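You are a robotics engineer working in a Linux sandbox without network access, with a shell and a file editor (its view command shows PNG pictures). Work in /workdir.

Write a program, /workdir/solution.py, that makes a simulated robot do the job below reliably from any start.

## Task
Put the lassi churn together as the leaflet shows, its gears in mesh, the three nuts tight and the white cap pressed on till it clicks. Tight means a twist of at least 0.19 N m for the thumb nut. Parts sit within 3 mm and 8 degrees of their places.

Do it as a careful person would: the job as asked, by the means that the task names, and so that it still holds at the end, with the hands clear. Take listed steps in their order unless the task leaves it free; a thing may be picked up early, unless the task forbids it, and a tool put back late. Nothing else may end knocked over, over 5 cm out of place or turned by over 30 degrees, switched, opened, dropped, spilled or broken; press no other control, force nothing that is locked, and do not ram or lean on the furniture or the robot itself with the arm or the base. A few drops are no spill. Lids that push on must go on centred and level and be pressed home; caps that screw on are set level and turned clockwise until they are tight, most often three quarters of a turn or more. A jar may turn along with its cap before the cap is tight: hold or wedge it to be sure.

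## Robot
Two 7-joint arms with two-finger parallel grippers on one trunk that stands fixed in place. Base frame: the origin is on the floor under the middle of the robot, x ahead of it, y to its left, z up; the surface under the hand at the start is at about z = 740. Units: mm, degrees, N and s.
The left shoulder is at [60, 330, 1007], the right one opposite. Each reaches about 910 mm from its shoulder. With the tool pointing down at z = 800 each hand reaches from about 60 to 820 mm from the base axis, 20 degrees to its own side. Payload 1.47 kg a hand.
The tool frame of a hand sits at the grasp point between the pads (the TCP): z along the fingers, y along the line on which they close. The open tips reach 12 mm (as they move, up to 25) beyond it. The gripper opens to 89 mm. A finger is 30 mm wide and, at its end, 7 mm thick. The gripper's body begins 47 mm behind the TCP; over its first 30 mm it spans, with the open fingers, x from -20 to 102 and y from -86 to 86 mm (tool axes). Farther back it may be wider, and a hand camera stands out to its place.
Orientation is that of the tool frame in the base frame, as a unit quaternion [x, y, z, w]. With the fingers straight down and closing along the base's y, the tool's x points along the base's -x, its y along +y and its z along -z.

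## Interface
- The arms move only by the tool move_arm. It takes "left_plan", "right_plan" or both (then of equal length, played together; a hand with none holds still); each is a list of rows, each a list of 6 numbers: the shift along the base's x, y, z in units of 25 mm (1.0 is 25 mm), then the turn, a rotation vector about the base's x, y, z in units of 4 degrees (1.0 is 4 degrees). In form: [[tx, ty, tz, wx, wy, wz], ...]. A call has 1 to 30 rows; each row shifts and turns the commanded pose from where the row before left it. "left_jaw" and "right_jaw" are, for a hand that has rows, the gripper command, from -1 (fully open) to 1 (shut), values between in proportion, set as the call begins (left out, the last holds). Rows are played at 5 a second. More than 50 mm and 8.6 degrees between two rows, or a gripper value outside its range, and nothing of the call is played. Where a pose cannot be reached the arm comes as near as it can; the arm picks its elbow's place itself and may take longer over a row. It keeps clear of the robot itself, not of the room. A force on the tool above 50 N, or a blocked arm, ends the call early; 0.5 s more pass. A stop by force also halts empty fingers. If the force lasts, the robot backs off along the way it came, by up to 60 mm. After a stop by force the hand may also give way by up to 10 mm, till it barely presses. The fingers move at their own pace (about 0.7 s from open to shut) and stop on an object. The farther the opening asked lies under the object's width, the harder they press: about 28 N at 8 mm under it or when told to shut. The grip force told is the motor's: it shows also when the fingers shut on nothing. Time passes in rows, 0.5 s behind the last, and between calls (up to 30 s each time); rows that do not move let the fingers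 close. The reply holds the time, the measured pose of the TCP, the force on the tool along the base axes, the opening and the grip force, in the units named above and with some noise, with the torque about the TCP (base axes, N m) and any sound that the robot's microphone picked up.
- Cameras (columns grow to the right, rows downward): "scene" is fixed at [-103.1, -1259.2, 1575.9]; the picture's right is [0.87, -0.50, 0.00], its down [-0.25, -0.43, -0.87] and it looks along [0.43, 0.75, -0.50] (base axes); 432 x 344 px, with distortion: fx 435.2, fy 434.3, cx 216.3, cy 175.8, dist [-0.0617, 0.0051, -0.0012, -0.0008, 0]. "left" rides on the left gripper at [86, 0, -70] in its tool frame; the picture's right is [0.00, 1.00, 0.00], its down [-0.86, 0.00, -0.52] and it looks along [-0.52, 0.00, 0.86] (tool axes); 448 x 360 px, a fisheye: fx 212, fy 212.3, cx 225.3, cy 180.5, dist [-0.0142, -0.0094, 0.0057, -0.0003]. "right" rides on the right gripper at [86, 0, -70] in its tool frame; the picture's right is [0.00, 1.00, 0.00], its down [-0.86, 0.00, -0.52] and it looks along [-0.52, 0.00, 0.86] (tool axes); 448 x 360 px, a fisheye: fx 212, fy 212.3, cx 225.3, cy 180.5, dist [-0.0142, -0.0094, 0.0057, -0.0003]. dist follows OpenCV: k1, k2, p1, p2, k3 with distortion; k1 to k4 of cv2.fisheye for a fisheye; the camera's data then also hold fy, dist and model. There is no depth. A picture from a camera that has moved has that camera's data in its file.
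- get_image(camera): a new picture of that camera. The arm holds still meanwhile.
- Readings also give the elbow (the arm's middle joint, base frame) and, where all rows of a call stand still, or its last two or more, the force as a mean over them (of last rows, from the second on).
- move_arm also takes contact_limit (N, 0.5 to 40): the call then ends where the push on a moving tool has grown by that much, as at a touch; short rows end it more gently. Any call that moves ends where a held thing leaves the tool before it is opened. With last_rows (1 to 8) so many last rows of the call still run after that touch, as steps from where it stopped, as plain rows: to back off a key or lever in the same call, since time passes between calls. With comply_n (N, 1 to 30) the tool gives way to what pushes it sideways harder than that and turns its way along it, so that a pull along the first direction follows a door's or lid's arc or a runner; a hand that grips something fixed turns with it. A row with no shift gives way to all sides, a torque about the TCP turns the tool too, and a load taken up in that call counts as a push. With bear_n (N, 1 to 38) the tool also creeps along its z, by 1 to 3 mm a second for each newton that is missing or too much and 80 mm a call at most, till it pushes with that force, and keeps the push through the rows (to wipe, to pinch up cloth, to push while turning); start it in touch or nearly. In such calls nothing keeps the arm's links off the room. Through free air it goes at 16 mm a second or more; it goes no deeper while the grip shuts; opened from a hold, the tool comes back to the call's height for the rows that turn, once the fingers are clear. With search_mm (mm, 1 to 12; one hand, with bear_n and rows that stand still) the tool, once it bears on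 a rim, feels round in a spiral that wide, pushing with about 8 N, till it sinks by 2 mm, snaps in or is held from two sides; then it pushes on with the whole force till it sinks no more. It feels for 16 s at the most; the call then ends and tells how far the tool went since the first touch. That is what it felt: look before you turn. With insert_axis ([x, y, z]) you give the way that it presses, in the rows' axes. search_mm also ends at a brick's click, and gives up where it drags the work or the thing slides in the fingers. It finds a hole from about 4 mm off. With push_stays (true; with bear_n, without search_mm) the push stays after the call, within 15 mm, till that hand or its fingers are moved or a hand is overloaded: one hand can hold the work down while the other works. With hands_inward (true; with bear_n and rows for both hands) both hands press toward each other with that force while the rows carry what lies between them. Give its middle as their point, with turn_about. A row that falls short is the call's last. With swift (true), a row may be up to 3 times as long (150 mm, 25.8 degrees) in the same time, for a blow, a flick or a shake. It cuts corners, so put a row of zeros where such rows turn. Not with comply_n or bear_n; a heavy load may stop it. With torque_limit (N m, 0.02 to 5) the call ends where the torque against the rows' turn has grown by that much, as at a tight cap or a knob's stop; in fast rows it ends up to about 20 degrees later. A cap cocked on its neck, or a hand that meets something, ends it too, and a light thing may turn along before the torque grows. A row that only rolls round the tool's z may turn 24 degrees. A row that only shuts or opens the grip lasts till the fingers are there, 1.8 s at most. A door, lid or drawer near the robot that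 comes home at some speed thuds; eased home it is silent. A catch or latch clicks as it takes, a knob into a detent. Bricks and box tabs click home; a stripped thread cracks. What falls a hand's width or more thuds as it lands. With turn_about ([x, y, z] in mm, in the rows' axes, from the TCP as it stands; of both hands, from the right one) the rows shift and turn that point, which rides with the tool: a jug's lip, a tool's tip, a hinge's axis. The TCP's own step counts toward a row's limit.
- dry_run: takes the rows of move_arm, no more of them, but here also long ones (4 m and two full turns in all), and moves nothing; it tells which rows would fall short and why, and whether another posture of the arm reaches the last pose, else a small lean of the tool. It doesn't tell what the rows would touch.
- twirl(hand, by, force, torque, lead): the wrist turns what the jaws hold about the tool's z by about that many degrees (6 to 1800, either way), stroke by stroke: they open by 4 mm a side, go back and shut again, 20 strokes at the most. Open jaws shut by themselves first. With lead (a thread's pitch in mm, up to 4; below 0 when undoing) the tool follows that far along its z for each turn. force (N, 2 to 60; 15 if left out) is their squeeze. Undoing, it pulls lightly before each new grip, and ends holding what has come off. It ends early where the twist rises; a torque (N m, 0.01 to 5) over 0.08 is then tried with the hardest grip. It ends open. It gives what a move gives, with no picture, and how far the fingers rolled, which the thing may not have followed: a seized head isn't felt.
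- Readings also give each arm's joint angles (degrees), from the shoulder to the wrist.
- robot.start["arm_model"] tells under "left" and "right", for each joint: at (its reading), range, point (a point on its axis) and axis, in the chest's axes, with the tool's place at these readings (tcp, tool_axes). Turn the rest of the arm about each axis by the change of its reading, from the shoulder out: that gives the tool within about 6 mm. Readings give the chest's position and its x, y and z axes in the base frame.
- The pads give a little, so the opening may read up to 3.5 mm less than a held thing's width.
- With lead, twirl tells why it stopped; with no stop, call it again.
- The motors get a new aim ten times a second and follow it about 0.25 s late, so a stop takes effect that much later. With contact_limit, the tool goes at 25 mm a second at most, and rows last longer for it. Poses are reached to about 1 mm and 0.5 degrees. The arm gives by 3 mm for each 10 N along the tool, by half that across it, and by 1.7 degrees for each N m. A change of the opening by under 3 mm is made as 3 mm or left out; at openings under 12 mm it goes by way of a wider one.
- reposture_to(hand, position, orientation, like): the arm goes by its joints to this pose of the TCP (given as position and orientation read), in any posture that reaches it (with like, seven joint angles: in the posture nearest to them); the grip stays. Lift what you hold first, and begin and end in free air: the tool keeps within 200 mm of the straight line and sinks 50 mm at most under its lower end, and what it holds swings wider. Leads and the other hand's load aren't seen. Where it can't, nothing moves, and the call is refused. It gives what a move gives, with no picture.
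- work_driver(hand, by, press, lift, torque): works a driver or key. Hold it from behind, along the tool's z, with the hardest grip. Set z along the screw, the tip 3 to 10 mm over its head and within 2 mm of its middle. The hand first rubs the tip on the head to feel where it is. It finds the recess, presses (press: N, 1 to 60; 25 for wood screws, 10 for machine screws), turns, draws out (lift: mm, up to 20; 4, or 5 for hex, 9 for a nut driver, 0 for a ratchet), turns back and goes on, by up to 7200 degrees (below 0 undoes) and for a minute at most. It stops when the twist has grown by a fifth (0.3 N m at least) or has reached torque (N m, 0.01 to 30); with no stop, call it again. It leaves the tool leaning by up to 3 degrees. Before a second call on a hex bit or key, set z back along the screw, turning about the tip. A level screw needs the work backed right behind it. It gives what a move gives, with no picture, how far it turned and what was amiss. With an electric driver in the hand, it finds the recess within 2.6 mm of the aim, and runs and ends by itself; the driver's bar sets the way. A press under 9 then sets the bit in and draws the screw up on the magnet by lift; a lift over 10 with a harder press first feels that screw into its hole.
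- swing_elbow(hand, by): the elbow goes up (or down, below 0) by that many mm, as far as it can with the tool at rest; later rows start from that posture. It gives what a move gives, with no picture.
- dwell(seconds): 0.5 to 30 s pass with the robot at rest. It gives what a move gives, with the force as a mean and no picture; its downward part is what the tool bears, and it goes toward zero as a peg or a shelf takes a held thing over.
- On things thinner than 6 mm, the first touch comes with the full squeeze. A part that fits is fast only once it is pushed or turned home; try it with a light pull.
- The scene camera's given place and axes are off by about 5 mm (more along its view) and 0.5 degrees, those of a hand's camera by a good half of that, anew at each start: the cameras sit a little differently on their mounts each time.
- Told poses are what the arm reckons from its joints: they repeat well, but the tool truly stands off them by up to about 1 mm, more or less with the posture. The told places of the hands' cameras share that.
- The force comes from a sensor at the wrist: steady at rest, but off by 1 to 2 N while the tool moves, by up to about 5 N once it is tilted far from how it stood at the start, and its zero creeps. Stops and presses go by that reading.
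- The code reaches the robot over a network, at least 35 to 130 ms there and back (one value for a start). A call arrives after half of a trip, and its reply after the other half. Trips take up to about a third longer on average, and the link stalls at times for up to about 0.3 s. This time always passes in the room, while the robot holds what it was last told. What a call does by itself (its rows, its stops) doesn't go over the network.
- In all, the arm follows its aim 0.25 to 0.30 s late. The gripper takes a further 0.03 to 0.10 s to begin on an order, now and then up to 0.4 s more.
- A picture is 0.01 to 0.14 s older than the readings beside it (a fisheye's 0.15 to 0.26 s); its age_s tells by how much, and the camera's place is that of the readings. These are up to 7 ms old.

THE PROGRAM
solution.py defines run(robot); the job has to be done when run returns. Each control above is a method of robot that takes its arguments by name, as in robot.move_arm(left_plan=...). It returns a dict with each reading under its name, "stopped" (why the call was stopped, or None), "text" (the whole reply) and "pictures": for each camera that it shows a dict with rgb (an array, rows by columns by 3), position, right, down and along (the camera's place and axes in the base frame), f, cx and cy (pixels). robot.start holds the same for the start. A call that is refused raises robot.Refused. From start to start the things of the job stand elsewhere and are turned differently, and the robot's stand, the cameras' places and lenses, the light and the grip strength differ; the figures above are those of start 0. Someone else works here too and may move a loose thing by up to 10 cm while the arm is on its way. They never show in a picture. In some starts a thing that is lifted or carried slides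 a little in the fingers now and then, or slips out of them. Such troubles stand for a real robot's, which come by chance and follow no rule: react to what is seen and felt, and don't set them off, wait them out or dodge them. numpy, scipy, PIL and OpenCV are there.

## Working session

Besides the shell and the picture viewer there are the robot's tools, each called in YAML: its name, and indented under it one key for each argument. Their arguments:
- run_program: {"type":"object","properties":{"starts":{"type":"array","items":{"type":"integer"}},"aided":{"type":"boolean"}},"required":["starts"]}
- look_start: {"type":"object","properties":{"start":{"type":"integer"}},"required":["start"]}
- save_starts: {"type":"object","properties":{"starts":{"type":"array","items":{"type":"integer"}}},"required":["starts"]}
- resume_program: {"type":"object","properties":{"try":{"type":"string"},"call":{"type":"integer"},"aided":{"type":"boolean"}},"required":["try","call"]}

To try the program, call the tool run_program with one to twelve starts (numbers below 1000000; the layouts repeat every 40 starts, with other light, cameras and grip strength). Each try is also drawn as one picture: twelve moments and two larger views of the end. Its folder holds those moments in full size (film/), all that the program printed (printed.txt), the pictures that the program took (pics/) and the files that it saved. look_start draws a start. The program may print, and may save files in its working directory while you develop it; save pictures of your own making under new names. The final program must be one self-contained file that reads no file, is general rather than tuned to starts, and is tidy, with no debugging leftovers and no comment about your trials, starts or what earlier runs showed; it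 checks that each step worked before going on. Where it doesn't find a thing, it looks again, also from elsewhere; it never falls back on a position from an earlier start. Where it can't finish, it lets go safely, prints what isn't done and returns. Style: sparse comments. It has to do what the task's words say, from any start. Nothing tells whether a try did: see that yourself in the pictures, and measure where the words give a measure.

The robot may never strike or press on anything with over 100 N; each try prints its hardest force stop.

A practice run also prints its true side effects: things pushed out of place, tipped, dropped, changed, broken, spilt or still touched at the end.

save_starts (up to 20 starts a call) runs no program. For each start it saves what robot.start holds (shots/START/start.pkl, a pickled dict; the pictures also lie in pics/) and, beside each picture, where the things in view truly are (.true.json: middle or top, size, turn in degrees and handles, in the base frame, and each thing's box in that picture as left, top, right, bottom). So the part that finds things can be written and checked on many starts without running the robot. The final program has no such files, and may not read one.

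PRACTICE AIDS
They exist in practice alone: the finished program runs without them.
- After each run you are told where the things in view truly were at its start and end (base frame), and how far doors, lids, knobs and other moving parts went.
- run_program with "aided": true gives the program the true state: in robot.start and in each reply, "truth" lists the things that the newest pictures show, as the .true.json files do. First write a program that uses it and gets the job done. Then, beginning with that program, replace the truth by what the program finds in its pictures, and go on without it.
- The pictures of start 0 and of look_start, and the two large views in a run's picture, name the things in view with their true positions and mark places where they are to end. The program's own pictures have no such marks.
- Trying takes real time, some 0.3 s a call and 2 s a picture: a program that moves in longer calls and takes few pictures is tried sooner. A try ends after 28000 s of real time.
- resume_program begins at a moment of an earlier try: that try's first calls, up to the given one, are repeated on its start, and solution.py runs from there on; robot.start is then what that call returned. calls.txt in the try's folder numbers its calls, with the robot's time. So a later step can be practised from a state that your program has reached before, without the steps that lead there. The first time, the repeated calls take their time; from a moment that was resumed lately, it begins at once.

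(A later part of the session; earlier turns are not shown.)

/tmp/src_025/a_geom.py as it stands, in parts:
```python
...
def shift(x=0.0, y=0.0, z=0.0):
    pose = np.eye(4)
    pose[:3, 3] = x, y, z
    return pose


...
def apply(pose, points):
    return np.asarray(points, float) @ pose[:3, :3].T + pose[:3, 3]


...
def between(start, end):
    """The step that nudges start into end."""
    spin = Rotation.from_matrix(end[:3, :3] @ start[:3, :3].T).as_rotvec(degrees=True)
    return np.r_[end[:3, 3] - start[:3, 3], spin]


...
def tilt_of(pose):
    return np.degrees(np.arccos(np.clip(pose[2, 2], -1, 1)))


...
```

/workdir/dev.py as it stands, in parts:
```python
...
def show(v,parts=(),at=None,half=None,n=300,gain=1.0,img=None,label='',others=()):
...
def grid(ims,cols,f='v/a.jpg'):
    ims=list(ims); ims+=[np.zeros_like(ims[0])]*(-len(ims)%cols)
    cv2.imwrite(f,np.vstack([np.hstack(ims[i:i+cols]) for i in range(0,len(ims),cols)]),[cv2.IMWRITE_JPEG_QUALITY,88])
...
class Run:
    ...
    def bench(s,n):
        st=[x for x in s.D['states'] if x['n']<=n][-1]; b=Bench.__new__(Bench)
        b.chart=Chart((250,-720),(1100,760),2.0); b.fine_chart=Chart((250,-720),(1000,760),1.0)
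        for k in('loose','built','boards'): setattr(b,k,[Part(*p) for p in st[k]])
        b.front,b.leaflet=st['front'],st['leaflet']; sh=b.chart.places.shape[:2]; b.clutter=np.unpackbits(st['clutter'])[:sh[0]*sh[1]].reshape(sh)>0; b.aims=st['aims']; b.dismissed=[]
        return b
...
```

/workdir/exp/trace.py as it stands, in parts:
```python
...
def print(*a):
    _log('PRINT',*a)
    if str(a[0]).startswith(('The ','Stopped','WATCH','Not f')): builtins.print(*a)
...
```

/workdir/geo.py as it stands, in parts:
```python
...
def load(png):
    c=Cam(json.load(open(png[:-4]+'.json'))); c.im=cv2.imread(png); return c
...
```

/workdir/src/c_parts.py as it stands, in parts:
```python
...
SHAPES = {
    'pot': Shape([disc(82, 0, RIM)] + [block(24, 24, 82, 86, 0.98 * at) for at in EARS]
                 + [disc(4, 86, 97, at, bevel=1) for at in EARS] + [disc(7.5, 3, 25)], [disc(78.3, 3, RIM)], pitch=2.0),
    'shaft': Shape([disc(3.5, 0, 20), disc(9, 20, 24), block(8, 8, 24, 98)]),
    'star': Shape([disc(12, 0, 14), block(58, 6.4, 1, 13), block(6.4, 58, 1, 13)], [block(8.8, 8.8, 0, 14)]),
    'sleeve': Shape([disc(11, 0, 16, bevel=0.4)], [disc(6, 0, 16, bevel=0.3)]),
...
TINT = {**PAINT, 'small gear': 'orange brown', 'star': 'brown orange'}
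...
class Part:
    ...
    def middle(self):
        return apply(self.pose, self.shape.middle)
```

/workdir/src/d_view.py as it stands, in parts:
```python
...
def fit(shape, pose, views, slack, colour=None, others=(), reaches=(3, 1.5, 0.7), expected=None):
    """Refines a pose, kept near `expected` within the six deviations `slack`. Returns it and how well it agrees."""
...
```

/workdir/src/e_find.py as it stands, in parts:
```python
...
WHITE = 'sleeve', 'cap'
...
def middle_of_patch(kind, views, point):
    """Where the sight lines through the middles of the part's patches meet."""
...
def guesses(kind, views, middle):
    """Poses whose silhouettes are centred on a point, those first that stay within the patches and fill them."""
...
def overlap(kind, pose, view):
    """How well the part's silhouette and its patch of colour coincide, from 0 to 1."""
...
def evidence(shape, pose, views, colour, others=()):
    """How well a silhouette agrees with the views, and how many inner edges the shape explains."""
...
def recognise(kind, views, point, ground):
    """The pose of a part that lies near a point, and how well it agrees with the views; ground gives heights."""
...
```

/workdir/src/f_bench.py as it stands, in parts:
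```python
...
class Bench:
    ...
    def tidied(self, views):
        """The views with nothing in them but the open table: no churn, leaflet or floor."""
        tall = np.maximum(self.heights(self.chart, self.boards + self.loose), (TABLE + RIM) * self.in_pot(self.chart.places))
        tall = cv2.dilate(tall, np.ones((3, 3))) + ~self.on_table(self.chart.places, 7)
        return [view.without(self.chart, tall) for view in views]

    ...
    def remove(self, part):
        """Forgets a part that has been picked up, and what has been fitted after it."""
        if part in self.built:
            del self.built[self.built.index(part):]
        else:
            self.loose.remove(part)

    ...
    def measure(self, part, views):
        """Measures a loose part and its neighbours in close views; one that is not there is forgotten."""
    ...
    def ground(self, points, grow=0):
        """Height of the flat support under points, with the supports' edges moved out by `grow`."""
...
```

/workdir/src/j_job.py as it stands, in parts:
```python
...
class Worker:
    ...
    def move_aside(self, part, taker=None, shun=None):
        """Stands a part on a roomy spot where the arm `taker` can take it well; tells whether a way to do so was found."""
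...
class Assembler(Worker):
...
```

```bash
cd /workdir && sed -n 1,340p src/j_job.py
```

```text
# ---------------------------------------------------------------- looking, carrying and handling

MOST_SURVEYS = 6


def lookouts(arm, turn_number):
    """Tool poses for views of the arm's half of the table."""
    outside, aside = np.sign(arm.shoulder[1]), polar(135 * turn_number, 60 * bool(turn_number))
    places = (450, 470), (650, 470), (650, 250), (450, 250), (450, 30), (630, 30)
    return [shift(*aside + [x, y * outside + 50, 960]) @ pointing((45 * (turn_number % 3) - 90) * outside) for x, y in places]


class Worker:
    """Finds, takes and puts down parts, with one arm at a time."""

    def __init__(self, robot):
        self.robot = robot
        self.arms = self.left, self.right = Arm(robot, 'left'), Arm(robot, 'right')
        self.bench = None
        self.focus = None  # where the next part is looked for first
        self.surveys = 0

    @contextlib.contextmanager
    def attempt(self, topic):
        """Reports a step that does not work out, and goes on after it."""
        try:
            yield
        except (Mishap, self.robot.Refused) as trouble:
            print(f'{topic}: {trouble}')

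    def begin(self):
        for arm in sorted(self.arms, key=lambda arm: abs(arm.pose[1, 3])):
            arm.swing(arm.rest)
        views = []
        for arm in self.arms:
            for goal in lookouts(arm, 0):
                arm.move(goal, pace=45, opening=89)
                views.append(arm.look())
            arm.move(arm.rest, pace=45)
            own = [view for view in views if view.camera is arm.camera]
            calibrate(own)
            learn_colours(own)
        self.bench = Bench(views)

    def survey(self):
        """Looks the table over again, from other places each time."""
        self.surveys += 1
        views, room = [], Room(self.bench)
        for arm in [arm for arm in self.arms if not arm.held]:
            for base in lookouts(arm, self.surveys):
                tools = [shift(z=rise) @ base for rise in (-50, -25, 0, 25)]
                tools = [tool for tool in tools if room.hand_gap(tool, 89, 16) > 50 and arm.reaches(tool)]
                if tools:
                    self.travel(arm, tools[0], None if arm.opening > 87 else 89)
                    views.append(arm.look())
        if self.surveys % 2:
            self.bench.dismissed.clear()
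        self.bench.take_stock(views)
        if self.bench.wanted('shaft'):
            self.bench.seek_shaft(views)

    def park(self, *arms):
        for arm in arms:
            if np.linalg.norm(between(arm.aim, arm.rest)) > 10:
                self.carry(arm, arm.rest)

    def travel(self, arm, goal, opening=None):
        self.park(*[other for other in self.arms if other is not arm])
        self.carry(arm, goal, opening)

    def carry(self, arm, goal, opening=None):
        far = apart(arm.aim[:3, 3], goal[:3, 3]) > 170
        route = plan_route(Room(self.bench), arm, goal, {arm.opening, opening or arm.opening}, 900 if far else TABLE)
        stopped = arm.move(*route, pace=42)
        if not stopped and (far or abs(arm.joints - arm.posture(route[-1], roll_room=1)).max() > 20):
            stopped = arm.swing(route[-1])
        if not stopped and opening is not None:
            arm.set_fingers(opening)
        if not stopped and np.linalg.norm(between(arm.aim, goal)) > 0.1:
            stopped = arm.move(goal, pace=20)
        self.check_hold(arm)
        if stopped or np.linalg.norm(between(arm.pose, goal)) > 6:
            arm.back_off()
            raise Mishap(f'the {arm.side} arm was held up on its way')

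    def check_hold(self, arm):
        if arm.held and arm.opening < max(arm.grip.width - 6, arm.grip.width / 2):
            part, arm.held = Part(arm.held.kind, arm.pose @ arm.held.pose), None
            self.miss(part)
            raise Slip(f'the {part.kind} slipped out of the fingers')

    def miss(self, part):
        """Notes where to look first for a part that has got away."""
        self.focus = np.r_[part.middle[:2], self.bench.ground(part.middle)]
        self.bench.dismissed.clear()
        self.bench.suspect(part.kind, self.focus)

    def look_at(self, arm, bases, points, others=()):
        """Two views of some points from different sides, taken near one of the tool poses `bases`."""
        room, opening = Room(self.bench), arm.opening if arm.held else 89
        steps = np.array(list(itertools.product((-120, -60, -30, 0, 30, 60), (-120, -75, -45, 0, 45, 75, 120), (0, 30, 65, 110))))
        tools = np.array([shift(*step) @ base for base in bases for step in apply(turn(z=heading_of(base)), steps)])
        costs = np.add.outer([0.001 * np.linalg.norm(between(arm.aim, base)[3:]) + 1 + base[2, 2] for base in bases],
                             np.linalg.norm(steps * [0.003, 0.002, 0.004], axis=1)).ravel()
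        usable = arm.may_reach(tools)
        usable[usable] = room.hand_gap(tools[usable], opening, 16, arm.held) > 14.5
        trials = []
        for k in itertools.islice((k for k in np.argsort(costs) if usable[k] and arm.reaches(tools[k])), 150):
            sight = arm.sight.moved(tools[k], opening, arm.held)
            line = sight.pose[:3, 3] - points.mean(axis=0)
            trials.append((tools[k], 1.5 * sight.shows(points, others, 3).mean() - costs[k] - 0.001 * np.linalg.norm(line), unit(line)))
        if not trials:
            raise Mishap(f'the {arm.side} arm has no view of {points.mean(axis=0).round()}')
        first, _, line = best_of(trials)
        second, _ = best_of((tool, merit + min(np.linalg.norm(other - line), 0.55) + tool[:3, 0] @ first[:3, 0])
                            for tool, merit, other in trials)
        views = []
        for tool in sorted((first, second), key=lambda tool: apart(tool[:3, 3], arm.aim[:3, 3])):
            self.travel(arm, tool, None if arm.opening > opening - 2 else opening)
            views.append(arm.look())
        return views

    def nearest_arms(self, point):
        """The empty hands, the handiest first."""
        return sorted((arm for arm in self.arms if not arm.held), key=lambda arm: max(apart(arm.shoulder, point), 560)
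                      + 0.1 * apart(arm.shoulder, point) - 40 * (apart(arm.aim[:3, 3], point) < 150))

    def inspect(self, part):
        """Looks closely at a loose part and brings the bench up to date; looks again if it lay well aside."""
        bench = self.bench
        for _ in range(2):
            middle = part.middle
            girth = 55 if not part.sure and apart(middle, bench.pot.middle) < 1 else part.shape.girth
            bases = [shift(*middle[:2], max(middle[2] + 55, 830) + 30 * bench.in_pot(middle)) @ pointing(heading, pitch) @ shift(-15)
                     for heading in range(0, 360, 45) for pitch in (0, -25)]
            around = np.r_[middle + polar(ANY_WAY, girth + 12), apply(part.pose, part.shape.bulk[:24])]
            bench.measure(part, self.look_at(self.nearest_arms(middle)[0], bases, around, bench.built[:5]))
            if part not in bench.loose or apart(part.middle, middle) < 25:
                return

    def locate(self, kind):
        bench = self.bench
        while self.surveys < MOST_SURVEYS:
            hideouts = [apply(bench.pot.pose, 3 * UP)] * (kind in ('shaft', 'star', 'sleeve'))
            for _ in range(7):
                if hideouts and not bench.candidates(kind, self.focus):
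                    bench.suspect(kind, hideouts.pop())
                for part in bench.candidates(kind, self.focus)[:1]:
                    try:
                        self.inspect(part)
                    except Mishap:
                        bench.dismiss(part)
                        raise
                    if part in bench.loose and part.kind == kind:
                        return part
            self.survey()
        raise Mishap(f'the {kind} is not to be seen')

    def take(self, arm, part, grip):
        tool = part.pose @ grip.approach
        back = way_in(tool)
        self.travel(arm, shift(*26 * back) @ tool, grip.opening)
        view = arm.look()
        pose, score = refit(part, [view], (3, 3, 0.1, 0.1, 0.1, 2), self.bench.screens(part))
        if score < 0.2 or part.kind in PATCH and overlap(part.kind, pose, view) < (0.1 if part.kind in WHITE else 0.4):
            raise Mishap(f'the {part.kind} is no longer where it was')
        tool = pose @ grip.approach
        arm.move(shift(*20 * back) @ tool)
        if self.lower(arm, tool, pace=4) > 2.5:
            arm.move(shift(*26 * back) @ tool)
            raise Mishap(f'the fingers do not get round the {part.kind}')
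        arm.set_fingers(0)
        if not -4.5 < arm.opening - grip.width < 3:
            if arm.opening < 2:
                self.bench.dismiss(part)
            arm.set_fingers(grip.opening)
            arm.move(shift(*26 * back) @ tool)
            raise Mishap(f'the fingers missed the {part.kind}')
        hold = inverse(arm.pose) @ tool
        arm.held, arm.grip = Part(part.kind, shift(hold[0, 3], 0, hold[2, 3]) @ inverse(grip.hold)), grip

    def pick_up(self, arm, part, grip):
        self.take(arm, part, grip)
        self.bench.remove(part)
        arm.origin = arm.pose @ arm.held.pose
        view = arm.look().moved(np.eye(4), arm.opening)
        pose, arm.clarity = refit(arm.held, [view], (1.5, 1.5, 0.1, 0.1, 0.1, 2 if part.kind in PERIOD else 0.1), spread=1)
        if arm.clarity > 0.2 and apart(pose @ grip.hold[:, 3], arm.held.pose @ grip.hold[:, 3]) < 2.5:
            arm.held.pose = pose
        arm.rise(28, pace=7)
        self.check_hold(arm)

    def lower(self, arm, tool, pace=2.0, force=3):
        """Goes toward a pose till the hand touches something; tells how far above it the hand stays."""
        for _ in range(3):
            before = arm.pose[2, 3]
            if not arm.move(tool, pace=pace, contact_limit=force) or min(before - arm.pose[2, 3], arm.pose[2, 3] - tool[2, 3] - 1) < 1.5:
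                break
        self.check_hold(arm)
        return arm.pose[2, 3] - tool[2, 3]

    def let_go(self, arm, spare=9):
        part = Part(arm.held.kind, arm.pose @ arm.held.pose)
        arm.held = None
        arm.set_fingers(arm.grip.width + spare)
        arm.move(shift(*24 * way_in(arm.aim)) @ arm.aim, pace=8)
        return part

    def set_down(self, arm, goal):
        tool = goal @ arm.grip.hold
        self.travel(arm, shift(z=24) @ tool)
        self.lower(arm, tool, pace=3)
        self.bench.loose.append(self.let_go(arm, 20))
        self.focus = goal[:3, 3]

    def move_aside(self, part, taker=None, shun=None):
        """Stands a part on a roomy spot where the arm `taker` can take it well; tells whether a way to do so was found."""
        def suits(goal):
            return part.kind != 'shaft' or any(grips(Part(part.kind, goal), room, taker or arm, True))

        room = Room(self.bench, [part])
        poses = [part.pose]
        if part.kind in REVERSIBLE and tilt_of(part.pose) > 60:
            poses.append(reversed_pose(part.kind, part.pose))
        for arm in self.nearest_arms(part.middle):
            spots = self.bench.free_spots(part, [arm.shoulder, (taker or arm).shoulder], shun)
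            for pose in poses:
                part.pose = pose
                for grip in itertools.islice(grips(part, room, arm, False), 60):
                    goal = plan_setting_down(part, room, arm, grip, spots, suits)
                    if goal is not None:
                        self.pick_up(arm, part, grip)
                        self.set_down(arm, goal)
                        return True
        return False

    def unload(self, *arms):
        """Puts down whatever the hands hold, on a free spot or else where it came from."""
        for arm in arms or self.arms:
            if arm.held:
                part = Part(arm.held.kind, arm.pose @ arm.held.pose)
                spots = self.bench.free_spots(part, [arm.shoulder]) * (part.kind != 'shaft')
                goal = plan_setting_down(part, Room(self.bench), arm, arm.grip, spots)
                self.set_down(arm, arm.origin if goal is None else goal)


# ---------------------------------------------------------------- the assembly

STEPS = ['shaft', 'star', 'sleeve', 'star', 'deck', 'small gear', 'middle gear', 'large gear',
         'spacer', 'spacer', 'spacer', 'cover', 'nut', 'nut', 'nut', 'crank', 'cap']
# How far above its seat a part meets the peg or hole that it goes on.
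ENTRY = {'shaft': 20, 'deck': 18, 'small gear': 14, 'middle gear': 13, 'large gear': 13, 'spacer': 32, 'cover': 35,
         'nut': 12, 'crank': 19, 'cap': 7}
ON_SHAFT = 'star', 'sleeve', 'deck'
SHAFT_LENGTH, THREAD, PITCH = 98.0, 7.5, 1.25
TIGHT = 0.19
REACH = 688.0


def meshing(gear, kind, place):
    """The pose at a place in which a gear of this kind meshes with another."""
    way = bearing(place - gear.pose[:3, 3])
    return shift(*place) @ turn(z=way + 180 + (180 + (way - yaw_of(gear.pose)) * TEETH[gear.kind]) / TEETH[kind])


class Assembler(Worker):
    accepted_strain = REACH + 12

    def work(self):
        self.begin()
        pot = self.bench.pot
        pot.pose = min((pot.pose, pot.pose @ turn(z=180)),
                       key=lambda pose: max(self.strain(pose), REACH - 15) + 0.05 * abs(wrap(yaw_of(pose) + 90)))
        for _ in range(len(STEPS) + 8):
            if not self.to_do():
                return
            self.see_through(self.to_do()[0])
        raise Mishap('the work keeps coming apart')

    def to_do(self):
        return STEPS[len(self.bench.built) - 1:] if self.bench else STEPS

    def see_through(self, kind):
        bench, to_do = self.bench, self.to_do()
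        self.focus, self.surveys = bench.boards[0].middle, 0
        bench.dismissed.clear()
        for _ in range(16):
            with self.attempt(kind):
                self.unload()
                if self.strain(bench.pot.pose) > self.accepted_strain:
                    self.slide_pot()
                self.install(kind)
            if self.to_do() != to_do:
                return
            if self.surveys >= MOST_SURVEYS:
                break
        raise Mishap(f'the {kind} could not be fitted')

    def strain(self, pot):
        """How far the arms have to reach, at the most, with the pot in this pose."""
        right = [apart(self.right.shoulder, point) for point in apply(pot, STUDS)]
        left = [apart(self.left.shoulder, point) for point in apply(pot, [SPOUT, LARGE_PIN])]
        return max(right + left)

    def slide_pot(self, clear_of=()):
        """Slides the pot along the table till every seat is within reach, or away from some points."""
        bench, pot = self.bench, self.bench.pot
        steps = lifted(np.mgrid[-240:141:10, -200:201:10].reshape(2, -1).T, 0)

        def in_the_way(step):
            track = pot.pose[:2, 3] + np.linspace(0, 1, 6)[:, None, None] * step[:2]
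            gaps = [np.linalg.norm(apply(part.pose, part.shape.hull)[:, :2] - track, axis=2).min(axis=1) for part in bench.loose]
            return [part for part, gap in zip(bench.loose, gaps) if gap.min() < min(94 + part.shape.girth * (not part.sure), gap[0] - 1)]

        def trouble(step):
            rim = pot.pose[:3, 3] + polar(ANY_WAY, 87) + np.linspace(0.25, 1, 4)[:, None, None] * step
            crowding = sum(max(168 - apart(pot.middle + step, point), 0) for point in clear_of)
            overreach = max(self.strain(shift(*step) @ pot.pose) - REACH + 8, 0) * (0.1 if len(clear_of) else 1)
            barred = rim[..., 0].min() < bench.front + 20 or step[0] > 0 and bench.leaflet_distance(rim).min() < 15
            return (np.linalg.norm(step) + 8 * (overreach + crowding) + 70 * len(in_the_way(step))
                    + 60 * (bench.ground(rim) == BOARD).sum() + 1e4 * barred)

        def lead(tool):
            return unit((tool - pot.pose)[:2, 3]) @ unit(step[:2]) - tool[2, 2]

        step = min(steps, key=trouble)
        if not len(clear_of):
            self.accepted_strain = max(self.accepted_strain, self.strain(shift(*step) @ pot.pose) + 12) + 3
            if self.strain(pot.pose) < self.accepted_strain:
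                return
        track = pot.pose[:2, 3] + np.linspace(0, 1, 6)[:, None, None, None] * step[:2]
        for part in in_the_way(step):
            if part in bench.loose:
                self.inspect(part)
            if part in in_the_way(step) and part.kind != 'shaft':
                self.move_aside(part, shun=lambda places: np.linalg.norm(places - track, axis=-1).min(axis=0) < 150)
        handle = (bench.fitted('deck') or [pot])[0]
        room = Room(bench, [handle])
        for arm in self.nearest_arms(pot.middle):
```

```bash
cd /workdir && sed -n 341,660p src/j_job.py
```

```text
            self.watch_churn(arm)
            for grip in sorted(itertools.islice(grips(handle, room, arm, True), 150), key=lambda grip: -lead(handle.pose @ grip.hold)):
                tool = handle.pose @ grip.hold
                if arm.reaches(*[shift(*share * step + lift * UP) @ tool for share, lift in ((0.5, 0), (1, 0), (1, 25))]):
                    self.take(arm, handle, grip)
                    start = arm.pose
                    arm.move(shift(*step) @ arm.aim, pace=5, contact_limit=25)
                    bench.shift_churn(shift(*(arm.pose - start)[:2, 3]))
                    self.let_go(arm, 20)
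                    self.watch_churn(arm)
                    return
        raise Mishap('the pot cannot be slid along')

    def watch_churn(self, arm):
        middle = apply(self.bench.pot.pose, RIM * UP)
        bases = [shift(*middle + 85 * UP) @ pointing(heading) @ shift(-30) for heading in range(0, 360, 45)]
        if not self.bench.measure_churn(self.look_at(arm, bases, middle + polar(ANY_WAY, 90)), True):
            self.survey()
            raise Mishap('the pot has been moved')

    def seats(self, kind):
        """The poses in which the next part of this kind may sit."""
        bench = self.bench
        count, pot = len(bench.fitted(kind)), bench.pot.pose
        if kind == 'shaft':
            return [pot @ shift(z=5.7) @ turn(z=yaw) for yaw in QUARTERS]
        if kind == 'deck':
            return [pot @ shift(z=RIM + 4)]
        shaft = level(bench.fitted('shaft')[0].pose)
        if kind in ('star', 'sleeve'):
            seat = shaft @ shift(z=24.3 + 14 * len(bench.fitted('star')) + 16 * len(bench.fitted('sleeve')))
            return [seat @ turn(z=yaw) for yaw in (QUARTERS if kind == 'star' else ANY_WAY)]
        deck = bench.fitted('deck')[0].pose
        if kind == 'small gear':
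            return [deck @ turn(z=yaw_of(shaft) - yaw_of(deck) + yaw) for yaw in QUARTERS]
        if kind in TEETH:
            seat = meshing(bench.built[-1], kind, apply(deck, MIDDLE_PIN if kind == 'middle gear' else LARGE_PIN))
            seats = [seat @ turn(z=yaw) for yaw in np.arange(0, 360, 360 / TEETH[kind])]
            return [seat for seat in seats if kind == 'middle gear' or abs(wrap(yaw_of(seat) - yaw_of(deck), 90)) <= 10]
        if kind in ('spacer', 'nut'):
            return [deck @ shift(*STUDS[count] + 20 * (kind == 'nut') * UP) @ turn(z=yaw) for yaw in ANY_WAY]
        if kind == 'cover':
            return [deck @ shift(*LARGE_PIN + 16 * UP)]
        gear = shift(*apply(deck, LARGE_PIN)) @ turn(z=yaw_of(bench.fitted('large gear')[0].pose))
        if kind == 'crank':
            seats = [gear @ shift(z=32) @ turn(z=yaw) for yaw in QUARTERS]
            return sorted(seats, key=lambda seat: abs(wrap(yaw_of(seat) - yaw_of(deck) + 90)))
        return [gear @ shift(z=44.5) @ turn(z=yaw) for yaw in ANY_WAY]

    def entry(self, kind):
        return ENTRY.get(kind) or self.bench.fitted('shaft')[0].pose[2, 3] + SHAFT_LENGTH - self.seats(kind)[0][2, 3]

    def install(self, kind):
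        """Fits the next part of this kind, or first makes it easier to take."""
        part = self.locate(kind)
        seats, room = self.seats(kind), Room(self.bench, [part])
        for choice in [seats[:1], seats] if kind == 'crank' else [seats]:
            for arm in self.nearest_arms(part.middle):
                plan = plan_fitting(part, room, arm, choice, self.entry(kind), 4 if kind in REVERSIBLE else 0)
                if plan:
                    self.pick_up(arm, part, plan[0])
                    self.fit_held(arm, plan[1])
                    return
        fitter = min(self.arms, key=lambda arm: apart(arm.shoulder, part.middle) + 1e3 * (apart(arm.shoulder, seats[0][:3, 3]) > REACH + 10))
        if not self.move_aside(part, fitter):
            self.make_room(part, fitter)

    def make_room(self, part, fitter):
        """Clears away what keeps the hands from a part."""
        bench = self.bench
        if bench.in_pot(part.middle) and bench.fitted('shaft'):
            return self.fish_out(part)
        if 80 < apart(part.middle, bench.pot.middle) < 160 and any(grips(part, Room(bench, [part, *bench.built]), fitter, False)):
            self.slide_pot([part.middle])
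            self.inspect(part)
            if part not in bench.loose or self.move_aside(part, fitter):
                return
        for other in sorted(bench.loose, key=lambda other: apart(other.middle, part.middle) - other.shape.girth):
            if other is not part and other in bench.loose and apart(other.middle, part.middle) < 100 + other.shape.girth:
                self.inspect(other)
                if other not in bench.loose or self.move_aside(other, shun=lambda p: np.linalg.norm(p - part.middle[:2], axis=2) < 120):
                    return
        bench.dismiss(part)
        raise Mishap(f'there is no way to take the {part.kind}')

    def fish_out(self, part):
        """One hand lifts out the shaft, with what is on it, while the other takes a part from the bottom of the pot."""
        bench, arm = self.bench, self.left
        shaft, *riders = bench.built[1:]
        self.watch_churn(arm)
        plan = plan_fitting(shaft, Room(bench, [shaft]), arm, [level(shaft.pose)], ENTRY['shaft'], 0)
        if not plan:
            raise Mishap('the shaft cannot be lifted out')
        self.pick_up(arm, shaft, plan[0])
        self.park(arm)
        for _ in range(4):
            with self.attempt(part.kind):
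                if part in bench.loose:
                    self.inspect(part)
                if part in bench.loose:
                    self.move_aside(part)
        self.unload(self.right)
        if arm.held:
            self.fit_held(arm, plan[1])
            for rider in riders:
                self.confirm(arm, Part(rider.kind, bench.built[1].pose @ inverse(level(shaft.pose)) @ rider.pose))

    def fit_held(self, arm, seat):
        kind = arm.held.kind
        try:
            for _ in range(3):
                seat = self.line_up(arm, seat)
                if self.insert(arm, seat):
                    break
                arm.rise((shift(z=self.entry(kind) + 8) @ seat @ inverse(arm.held.pose) - arm.aim)[2, 3], pace=5)
                self.check_hold(arm)
            else:
                raise Mishap(f'the {kind} does not go on')
        except Slip:
            # What is lost right over its seat may well have dropped onto it.
            if kind in ('nut', 'cap') or apart(self.focus, Part(kind, seat).middle) > 8:
                raise
            self.bench.loose.pop()
            arm.rise(24, pace=8)
            arm.set_fingers(45)
        else:
            if kind == 'nut':
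                self.tighten(arm)
            elif kind == 'cap':
                self.press_home(arm, seat)
            else:
                seat = shift(*seat[:3, 3]) @ turn(z=yaw_of(self.let_go(arm).pose))
        self.confirm(arm, Part(kind, seat))

    def line_up(self, arm, seat):
        """Measures the churn and the held part with the same camera, and brings the part over its seat."""
        bench, held = self.bench, arm.held
        entry = self.entry(held.kind)
        for lift in 16, 36:
            seat = min(self.seats(held.kind), key=lambda other: abs(wrap(yaw_of(other) - yaw_of(seat))))
            points = apply(seat, np.r_[polar(ANY_WAY[::2], 7) + entry * UP, polar(ANY_WAY[::2], 14) + (entry - 12) * UP])
            points = np.r_[points, apply(bench.pot.pose, polar(ANY_WAY[::3], 85) + RIM * UP)]
            views = self.look_at(arm, [shift(z=entry + lift) @ seat @ inverse(held.pose)], points)
            if bench.measure_churn(views):
                break
        else:
            self.unload()
            self.survey()
            raise Mishap('the churn has been moved')
        self.measure_held(arm, views)
        seat = min(self.seats(held.kind), key=lambda other: abs(wrap(yaw_of(other) - yaw_of(seat))))
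        self.travel(arm, shift(*self.mouth(held.kind) + (entry + 8) * UP) @ seat @ inverse(held.pose))
        return seat

    def measure_held(self, arm, views):
        """Finds how far the held part has slid down or swung between the pads."""
        held = arm.held
        in_hand = [view.moved(np.eye(4), view.opening) for view in views[-1:]]
        pivot, down = shift(z=tip_reach(arm.opening) - 5), -arm.aim[2, :3]
        swings = (0, -6, 6) if held.shape.radius > 45 else (0,)
        twist = 3 if held.kind in PERIOD else 0.1
        slack = 0.15 + 3 * abs(down[0]), 0.5, 3, 0.1, 2 if len(swings) > 1 else 0.1, twist
        colour = None if held.kind in (*WHITE, 'deck') else held.colour
        trials = [fit(held.shape, held.pose, in_hand, (0.15, 0.5, 0.02, 0.02, 0.02, twist), colour, reaches=(2, 1, 0.5))]
        for slide, swing in itertools.product((0, 1.5, 3, 4.5, 6, 8), swings):
            start = shift(*slide * down) @ pivot @ turn(y=swing) @ inverse(pivot) @ held.pose
            pose, score = fit(held.shape, start, in_hand, slack, colour, reaches=(2, 1, 0.5))
            if np.linalg.norm(between(held.pose, pose)[[0, 2, 4]] / [1.5, 1.5, 3]) > 1:
                trials.append((pose, score - 0.04))
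        pose, score = best_of(trials)
        if score < 0.55 * arm.clarity or abs(between(held.pose, pose)[4]) > 8:
            raise Mishap(f'the {held.kind} has slid in the fingers')
        held.pose = pose

    def mouth(self, kind):
        """How far the free top of the shaft leans aside, for the parts that go over it."""
        if kind not in ON_SHAFT:
            return np.zeros(3)
        return self.bench.fitted('shaft')[0].pose[:3, 2] * [SHAFT_LENGTH, SHAFT_LENGTH, 0]

    def insert(self, arm, seat):
        """Lowers the held part onto its seat, feeling for the way where it is held up; tells whether it got there."""
        kind = arm.held.kind
        entry, rest = self.entry(kind), {'nut': THREAD, 'cap': 2}.get(kind, 0)

        def lower_to(height, pace=2.0):
            tool = shift(z=seat[2, 3] + height - 1.5 - (arm.aim @ arm.held.pose)[2, 3]) @ arm.aim
            return self.lower(arm, tool, pace, 3 if kind in ON_SHAFT else 6) - 1.5

        def feel(width):
            arm.play(np.zeros((3, 6)), bear_n=4, search_mm=width, insert_axis=[0, 0, -1])

        def try_steps(steps, height, width=0.0):
            start = arm.aim @ arm.held.pose
            for x, y, yaw in steps:
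                arm.rise(3)
                arm.move(nudged(start, [x, y, 3, 0, 0, yaw]) @ inverse(arm.held.pose))
                if width and lower_to(height) > 2.7:
                    feel(width)
                if lower_to(height) < 2.7:
                    return True
            return False

        ring = [(*polar(way, radius)[:2], 0) for radius in (1.7, 3.2) for way in np.arange(0, 350, 102 / radius)]
        if kind in ON_SHAFT:
            turns = [(0, 0, yaw) for yaw in (6, -6, 13, -13)] * (kind == 'star')
            if lower_to(entry - 5.5) > 2 and not try_steps(turns[:2] + ring + turns[2:], entry - 6.5):
                return False
            arm.move(shift(*(seat - arm.aim @ arm.held.pose)[:2, 3]) @ arm.aim, pace=1, contact_limit=3)
            if kind != 'deck':
                return lower_to(0, pace=4) < entry - 18
        left = lower_to(rest)
        if left > 2.5:
            self.measure_held(arm, [arm.look()])
            left = lower_to(rest)
        for _ in range(3):
            if left < 2.5:
                return True
            if kind in ('nut', 'cap'):
                return try_steps(ring, rest)
            if kind == 'crank' and 7 < left < 14:
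                return try_steps([(0, 0, yaw) for yaw in (0, 6, -6, 0, 13, -13, 24, -24, 36, -36)], rest, 1.8)
            feel(3.5)
            before, left = left, lower_to(rest)
            if kind in TEETH and left > max(before - 2, 2.5):
                step = 7 if kind == 'small gear' else 60 / TEETH[kind]
                return try_steps([(0, 0, sense * k * step) for k in (1, 2, 3) for sense in (1, -1)], rest)
        return left < 2.5

    def tighten(self, arm):
        """Runs the nut down its stud, stroke by stroke, till it bears the twist that is asked for."""
        width, turned = arm.grip.width, 0.0
        height = arm.aim[2, 3]
        arm.held = None
        try:
            for _ in range(14):
                arm.set_fingers(width + 12)
                arm.roll(arm.roll_room()[0])
                sunk = min(turned / 360 * PITCH, THREAD)
                arm.move(shift(*arm.aim[:2, 3], height - sunk) @ pointing(heading_of(arm.aim)))
                arm.set_fingers(0)
                if abs(arm.opening - width) > 3:
                    raise Mishap('the nut has come off its stud')
                before = arm.joints[6]
                resisted = arm.roll(arm.roll_room()[1], torque_limit=0.12)
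                turned += abs(arm.joints[6] - before)
                if resisted and any(self.prove_tight(arm, width, TIGHT + spare) for spare in (0.03, 0.005)):
                    return
            raise Mishap('the nut does not get tight')
        finally:
            arm.set_fingers(width + 12)
            arm.rise(24, pace=8)

    def prove_tight(self, arm, width, torque):
        arm.set_fingers(width + 12)
        arm.roll(arm.roll_room()[0])
        arm.set_fingers(0)
        if not arm.roll(90, spin=4, torque_limit=torque):
            return False
        # A stop by torque lets the wrist spring back, so the pads slip forward once more.
        arm.roll(120, spin=12)
        return True

    def press_home(self, arm, seat):
        """Presses the cap till it clicks, first as it is held, then with the shut fingers."""
        def clicked():
            return any(sound in arm.text for sound in ('snap', 'click'))

        arm.play(np.zeros((6, 6)), bear_n=18)
        done = clicked()
        cap = self.let_go(arm)
        for force in 28, 38, 38:
            if not done:
                arm.set_fingers(0)
                top = shift(*cap.pose[:2, 3], seat[2, 3] + cap.shape.high[2] - 1 + tip_reach(0)) @ pointing(heading_of(arm.aim))
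                arm.move(shift(z=10) @ top)
                self.lower(arm, top)
                arm.play(np.zeros((10, 6)), bear_n=force)
                done = clicked()
                arm.rise(20, pace=8, opening=40, rest=3)
        if not done:
            raise Mishap('the cap does not click')

    def confirm(self, arm, part):
        """Checks in a picture that the part sits where it should."""
        bench = self.bench
        others = bench.built[:1] if part.kind in ('shaft', 'star', 'sleeve') else bench.built[-4:]
        slack = {'shaft': (1, 1, 0.1, 2, 2, 1), 'crank': (2, 2, 0.1, 5, 5, 3)}.get(part.kind, (2, 2, 0.1, 0.1, 0.1, 3))
        if part.kind == 'crank':
            part.pose = part.pose @ turn(y=9)  # droops till the cap holds it
        views = [arm.look()]
        for _ in range(3):
            pose, score = refit(part, views, slack, others)
            coloured = part.kind not in PATCH or part.kind in WHITE or max(overlap(part.kind, pose, view) for view in views) > 0.35
            if score > 0.22 and coloured and apart(pose[:3, 3], part.pose[:3, 3]) < 4:
                if part.kind in TEETH or part.kind == 'deck':
                    part.pose = shift(*pose[:2, 3], part.pose[2, 3]) @ turn(z=yaw_of(pose))
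                bench.add_to_churn(part)
                return
            views = self.look_at(arm, [shift(z=10) @ arm.aim], apply(part.pose, part.shape.bulk[:40]), bench.built[:1])
            on_pot = inverse(bench.pot.pose) @ part.pose
            bench.measure_churn(views, True)
            part.pose = bench.pot.pose @ on_pot
        self.miss(part)
        raise Mishap(f'the {part.kind} is not on its seat')


def run(robot):
    assembler = Assembler(robot)
    with assembler.attempt('Stopped'):
        assembler.work()
    if assembler.bench:
        with assembler.attempt('Putting down'):
            assembler.unload()
        with assembler.attempt('Drawing back'):
            assembler.park(*assembler.arms)
    print(f'Not fitted: {", ".join(assembler.to_do())}.' if assembler.to_do() else 'The churn is put together.')
```

```bash
cd /workdir && cat > /tmp/t73.py <<'E'
from dev import *
R=Run('25:73')
for k,kind,pose,vs,held in R.fits:
    if 110<=k<=135: print(k,kind,pose[:3,3],vs,held is not None and bool(held))
B=R.bench(120)
print([(p.kind,p.sure,p.middle.round()) for p in B.loose if p.kind in WHITE])
V=R[[124,127]]
for start in ([366,-230,748],[358,-231,748],[352,-225,748]):
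    p=Part('cap',shift(*start),False); B.loose.append(p)
    t=time.time()
    W=B.tidied(V)
    for kind in WHITE:
        pose,score=recognise(kind,W,p.middle,B.ground)
        print(start,kind,round(score,2),apply(pose,SHAPES[kind].middle),tilt_of(pose))
    B.loose.remove(p)
    print(time.time()-t)
pose,score=recognise('sleeve',W,p.middle,B.ground)
grid([show(v,[Part('sleeve',pose)],half=35,n=330) for v in V],2)
E
timeout 400 python /tmp/t73.py 2>&1 | tail -20 || true; cp /tmp/t73.py ./t_tmp.py; timeout 400 python t_tmp.py 2>&1 | tail -20
```

```text
112 star [505.12  65.5  769.95] [112] False
121 sleeve [ 431.09 -109.96  750.01] [118, 121] False
121 cap [ 430.47 -105.68  750.  ] [118, 121] False
127 sleeve [ 358.49 -235.15  749.7 ] [124, 127] False
127 cap [ 356.76 -227.12  740.  ] [124, 127] False
[('sleeve', False, array([ 430., -106.,  758.])), ('sleeve', False, array([ 358., -232.,  748.]))]
[366, -230, 748] sleeve 1.04 [ 358.83 -229.5   749.62] 89.8622774080312
[366, -230, 748] cap 0.76 [ 358.19 -227.33  751.39] 88.4408963899324
3.0867433547973633
[358, -231, 748] sleeve 1.03 [ 358.79 -229.54  749.57] 89.59229145584128
[358, -231, 748] cap 0.75 [ 358.24 -227.44  751.71] 88.19521165618363
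2.95176362991333
[352, -225, 748] sleeve 1.07 [ 359.06 -229.43  749.62] 88.63703544203305
[352, -225, 748] cap 0.75 [ 358.27 -227.48  751.86] 88.0661163196343
2.8932812213897705
112 star [505.12  65.5  769.95] [112] False
121 sleeve [ 431.09 -109.96  750.01] [118, 121] False
121 cap [ 430.47 -105.68  750.  ] [118, 121] False
127 sleeve [ 358.49 -235.15  749.7 ] [124, 127] False
127 cap [ 356.76 -227.12  740.  ] [124, 127] False
[('sleeve', False, array([ 430., -106.,  758.])), ('sleeve', False, array([ 358., -232.,  748.]))]
[366, -230, 748] sleeve 1.04 [ 358.83 -229.5   749.62] 89.8622774080312
[366, -230, 748] cap 0.76 [ 358.19 -227.33  751.39] 88.4408963899324
3.043543815612793
[358, -231, 748] sleeve 1.03 [ 358.79 -229.54  749.57] 89.59229145584128
[358, -231, 748] cap 0.75 [ 358.24 -227.44  751.71] 88.19521165618363
2.822723865509033
[352, -225, 748] sleeve 1.07 [ 359.06 -229.43  749.62] 88.63703544203305
[352, -225, 748] cap 0.75 [ 358.27 -227.48  751.86] 88.0661163196343
2.8395187854766846
```

```bash
cd /workdir && cat > t_tmp.py <<'E'
from dev import *
R=Run('25:78')
true=pickle.load(open('/tmp/p78.pkl','rb'))
true=true if isinstance(true,np.ndarray) else true[0]
B=R.bench(748)
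V=R[[751,754]]
p=[p for p in B.loose if p.kind=='crank'][0]
print(p.middle,p.sure)
t=time.time()
B.measure(p,V)
print(time.time()-t,p in B.loose,p.sure,between(true,p.pose),tilt_of(p.pose))
grid([show(v,[p],half=70,n=400) for v in V],2)
class Rb: start=pickle.load(open('shots/25/start.pkl','rb')); Refused=ValueError
J=Assembler(Rb()); J.bench=B
J.pick_up=lambda arm,part,grip: print('pick',arm.side,grip.width,(part.pose@grip.hold)[:3,3],'tool z',(part.pose@grip.hold)[:3,2])
J.set_down=lambda arm,goal: print('set',goal[:3,3],tilt_of(goal))
t=time.time()
print(J.move_aside(p,J.left),time.time()-t)
E
timeout 500 python t_tmp.py 2>&1 | tail -20
```

```text
[564.2 144.  769.4] False
6.782720565795898 False False [ -6.31  26.79   0.17 -90.29 -43.99 -56.48] 0.0
pick left 19 [598.4 144.  789.5] tool z [ 0.  0. -1.]
set [554.   252.   749.74] 0.0
True 1.6264333724975586
```

View /workdir/v/a.jpg

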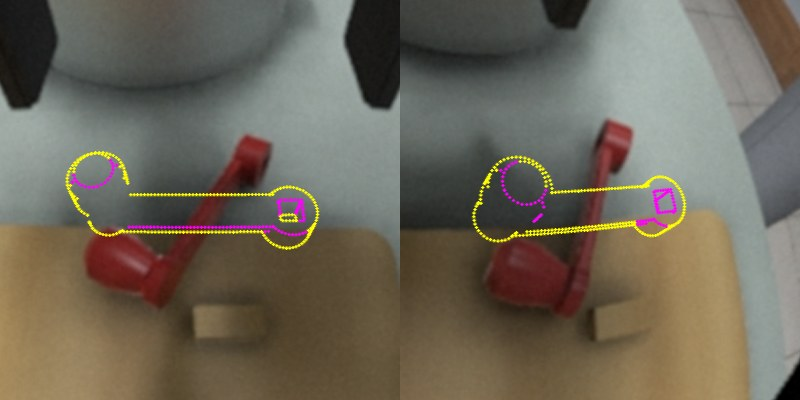

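```bash
cd /workdir && cat src/c_parts.py && cat > t_tmp.py <<'E'
from dev import *
R=Run('25:78')
true=pickle.load(open('/tmp/p78.pkl','rb'))
true=true if isinstance(true,np.ndarray) else true[0]
B=R.bench(748)
V=R[[751,754]]
p=[p for p in B.loose if p.kind=='crank'][0]
pose,score=recognise('crank',V,p.middle,B.ground)
print(score,between(true,pose))
sh=SHAPES['crank']
t2,_=fit(sh,true,V,(4,4,4,15,15,15),TINT['crank'],reaches=(1.2,.6))
print('true',evidence(sh,t2,V,TINT['crank']),[overlap('crank',t2,v) for v in V],between(true,t2))
cloud=apply(t2,sh.cloud); print((cloud[:, 2] - B.ground(cloud, 3)).min(), (B.ground(cloud, -3) - cloud[:, 2]).max())
m=middle_of_patch('crank',V,p.middle); G=guesses('crank',V,m)
print(m,[round(np.linalg.norm(between(t2,g)[3:])) for g in G[:40]])
grid([show(v,[Part('crank',q)],half=60,n=330) for q in (pose,t2) for v in V],4)
E
timeout 500 python t_tmp.py 2>&1 | tail -20
```

```text
# ---------------------------------------------------------------- the churn

def toothed(count, height):
    pitch_radius = 1.5 * count
    flank = [(pitch_radius - 3.85, 2.0), (pitch_radius - 0.4, 2.0), (pitch_radius + 2.6, 0.72)]
    tooth = np.array([(r, -w, 0) for r, w in flank] + [(r, w, 0) for r, w in flank[::-1]])
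    return Prism(np.vstack([apply(turn(z=360 * k / count), tooth) for k in range(count)]), 0, height)


EARS = np.array([[95, 0, 0], [-95, 0, 0.0]])
STUDS = np.array([[-34, 30, 0], [60, 48, 0], [20, -52, 0.0]])
LARGE_PIN, MIDDLE_PIN, SPOUT = np.array([[51.3, 0, 0], [16.5, 28.8, 0], [-48, -28, 0.0]])
RIM = 86.0
HOLDER, KNOB = np.array([[115, 100, 1.0], [68, 0, 0]])
TEETH = {'small gear': 10, 'middle gear': 12, 'large gear': 18}
SHAPES = {
    'pot': Shape([disc(82, 0, RIM)] + [block(24, 24, 82, 86, 0.98 * at) for at in EARS]
                 + [disc(4, 86, 97, at, bevel=1) for at in EARS] + [disc(7.5, 3, 25)], [disc(78.3, 3, RIM)], pitch=2.0),
    'shaft': Shape([disc(3.5, 0, 20), disc(9, 20, 24), block(8, 8, 24, 98)]),
    'star': Shape([disc(12, 0, 14), block(58, 6.4, 1, 13), block(6.4, 58, 1, 13)], [block(8.8, 8.8, 0, 14)]),
    'sleeve': Shape([disc(11, 0, 16, bevel=0.4)], [disc(6, 0, 16, bevel=0.3)]),
    'deck': Shape([plate([((0, 0), 85)] + [(at, 11) for at in EARS], -5, 0), disc(15.2, 0, 14, SPOUT)]
                  + [disc(3.9, 0, 32, at, bevel=0.6, plain=False) for at in STUDS]
                  + [disc(3.9, 0, 13, at, bevel=0.8, plain=False) for at in (LARGE_PIN, MIDDLE_PIN)],
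                  [disc(6, -5, 0), disc(11.9, -5, 14, SPOUT)] + [disc(4.3, -5, 0, at) for at in EARS], pitch=2.0),
    'small gear': Shape([toothed(10, 9), disc(9.5, 9, 14, bevel=0.2)], [block(8.6, 8.6, 0, 14)]),
    'middle gear': Shape([toothed(12, 9), disc(9.5, 9, 14, bevel=0.2)], [disc(4.3, 0, 14)]),
    'large gear': Shape([toothed(18, 9), disc(8, 9, 30), block(8, 8, 30, 42), disc(2.9, 42, 51, bevel=0.4)]),
    'spacer': Shape([disc(8, 0, 16, bevel=0.3)], [disc(4.4, 0, 16, bevel=0.2)]),
    'cover': Shape([plate([(at - LARGE_PIN, 14) for at in STUDS] + [((0, 0), 20)], 0, 4, plain=False), disc(14, 4, 16)],
                   [disc(4.4, 0, 4, at - LARGE_PIN, plain=False) for at in STUDS] + [disc(8.5, 0, 16)], pitch=1.6),
    'nut': Shape([disc(12.1, 4, 14, bevel=0.2), disc(7.5, 0, 4)], [disc(3.7, 0, 14, bevel=0.4)]),
    'crank': Shape([disc(10.1, 0, 12), block(68, 13.5, 8, 12, KNOB / 2), disc(8.3, 8, 12, KNOB), disc(6.8, 12, 25, KNOB, flare=(0, 2.9)),
                    disc(9.7, 25, 35, KNOB), disc(6.5, 35, 38.8, KNOB, flare=(3.2, 0))], [block(8.8, 8.8, 0, 12)], rounded=[25, 35]),
    'cap': Shape([disc(9, 0, 10), disc(7.3, 10, 15.5, flare=(1.7, 0))], [disc(3.2, 0, 10)], rounded=[10]),
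    'gear board': Shape([block(320, 290, -10, 0), disc(12, 0, 21, HOLDER), disc(5.5, 0, 8, (-45, -45))]
                        + [disc(3.5, 0, 7, at) for at in ((-45, 0), (-45, 50), (-45, 100), (-110, -100))], pitch=5),
    'deck board': Shape([block(330, 290, -10, 0), block(24, 12, 0, 8, (-95, -115))]
                        + [block(120, 10, 0, 8, (-90, y)) for y in (35, 105)], pitch=5),
}
PAINT = {'star': 'brown', 'sleeve': 'white cream steel', 'cap': 'white cream steel', 'small gear': 'orange', 'middle gear': 'green',
         'large gear': 'blue', 'spacer': 'black', 'nut': 'brass', 'crank': 'red', 'deck': 'cream white',
         'gear board': 'wood', 'deck board': 'wood'}
# Glare and blurred rims shift some colours into a neighbouring one; from close by that counts too.
TINT = {**PAINT, 'small gear': 'orange brown', 'star': 'brown orange'}
# The least turn about its axis that leaves a part looking the same; round parts have none.
PERIOD = {'pot': 180, 'shaft': 90, 'star': 90, 'deck': 360, 'small gear': 180, 'middle gear': 30, 'large gear': 180,
          'cover': 360, 'crank': 360}
COUNT = {'star': 2, 'spacer': 3, 'nut': 3}
REVERSIBLE = 'star', 'sleeve', 'spacer'
LYING_SHAFT = 94  # its tilt when it lies on its collar and its upper end


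class Part:
    def __init__(self, kind, pose, sure=True):
        self.become(kind, pose, sure)

    def become(self, kind, pose, sure=True):
        self.kind, self.pose = kind, pose
        self.shape, self.colour = SHAPES[kind], TINT.get(kind)
        self.sure = sure  # the pose is measured, not guessed from a patch of colour

    @property
    def middle(self):
        return apply(self.pose, self.shape.middle)


0.33880913257598877 [-13.31  23.31   5.91  20.83  16.16 -17.25]
true 0.6461375796447771 [np.float32(0.82163876), np.float32(0.84255064)] [ 0.15  0.05  0.56 -0.29  0.08  0.  ]
-0.6075394893988459 0.5875894104290182
[575.51 153.9  757.9 ] [46, 117, 44, 74, 72, 53, 50, 72, 67, 58, 74, 122, 52, 75, 63, 94, 69, 136, 79, 81, 136, 120, 120, 53, 51, 146, 108, 76, 59, 91, 94, 157, 136, 111, 124, 40, 102, 70, 99, 96]
```

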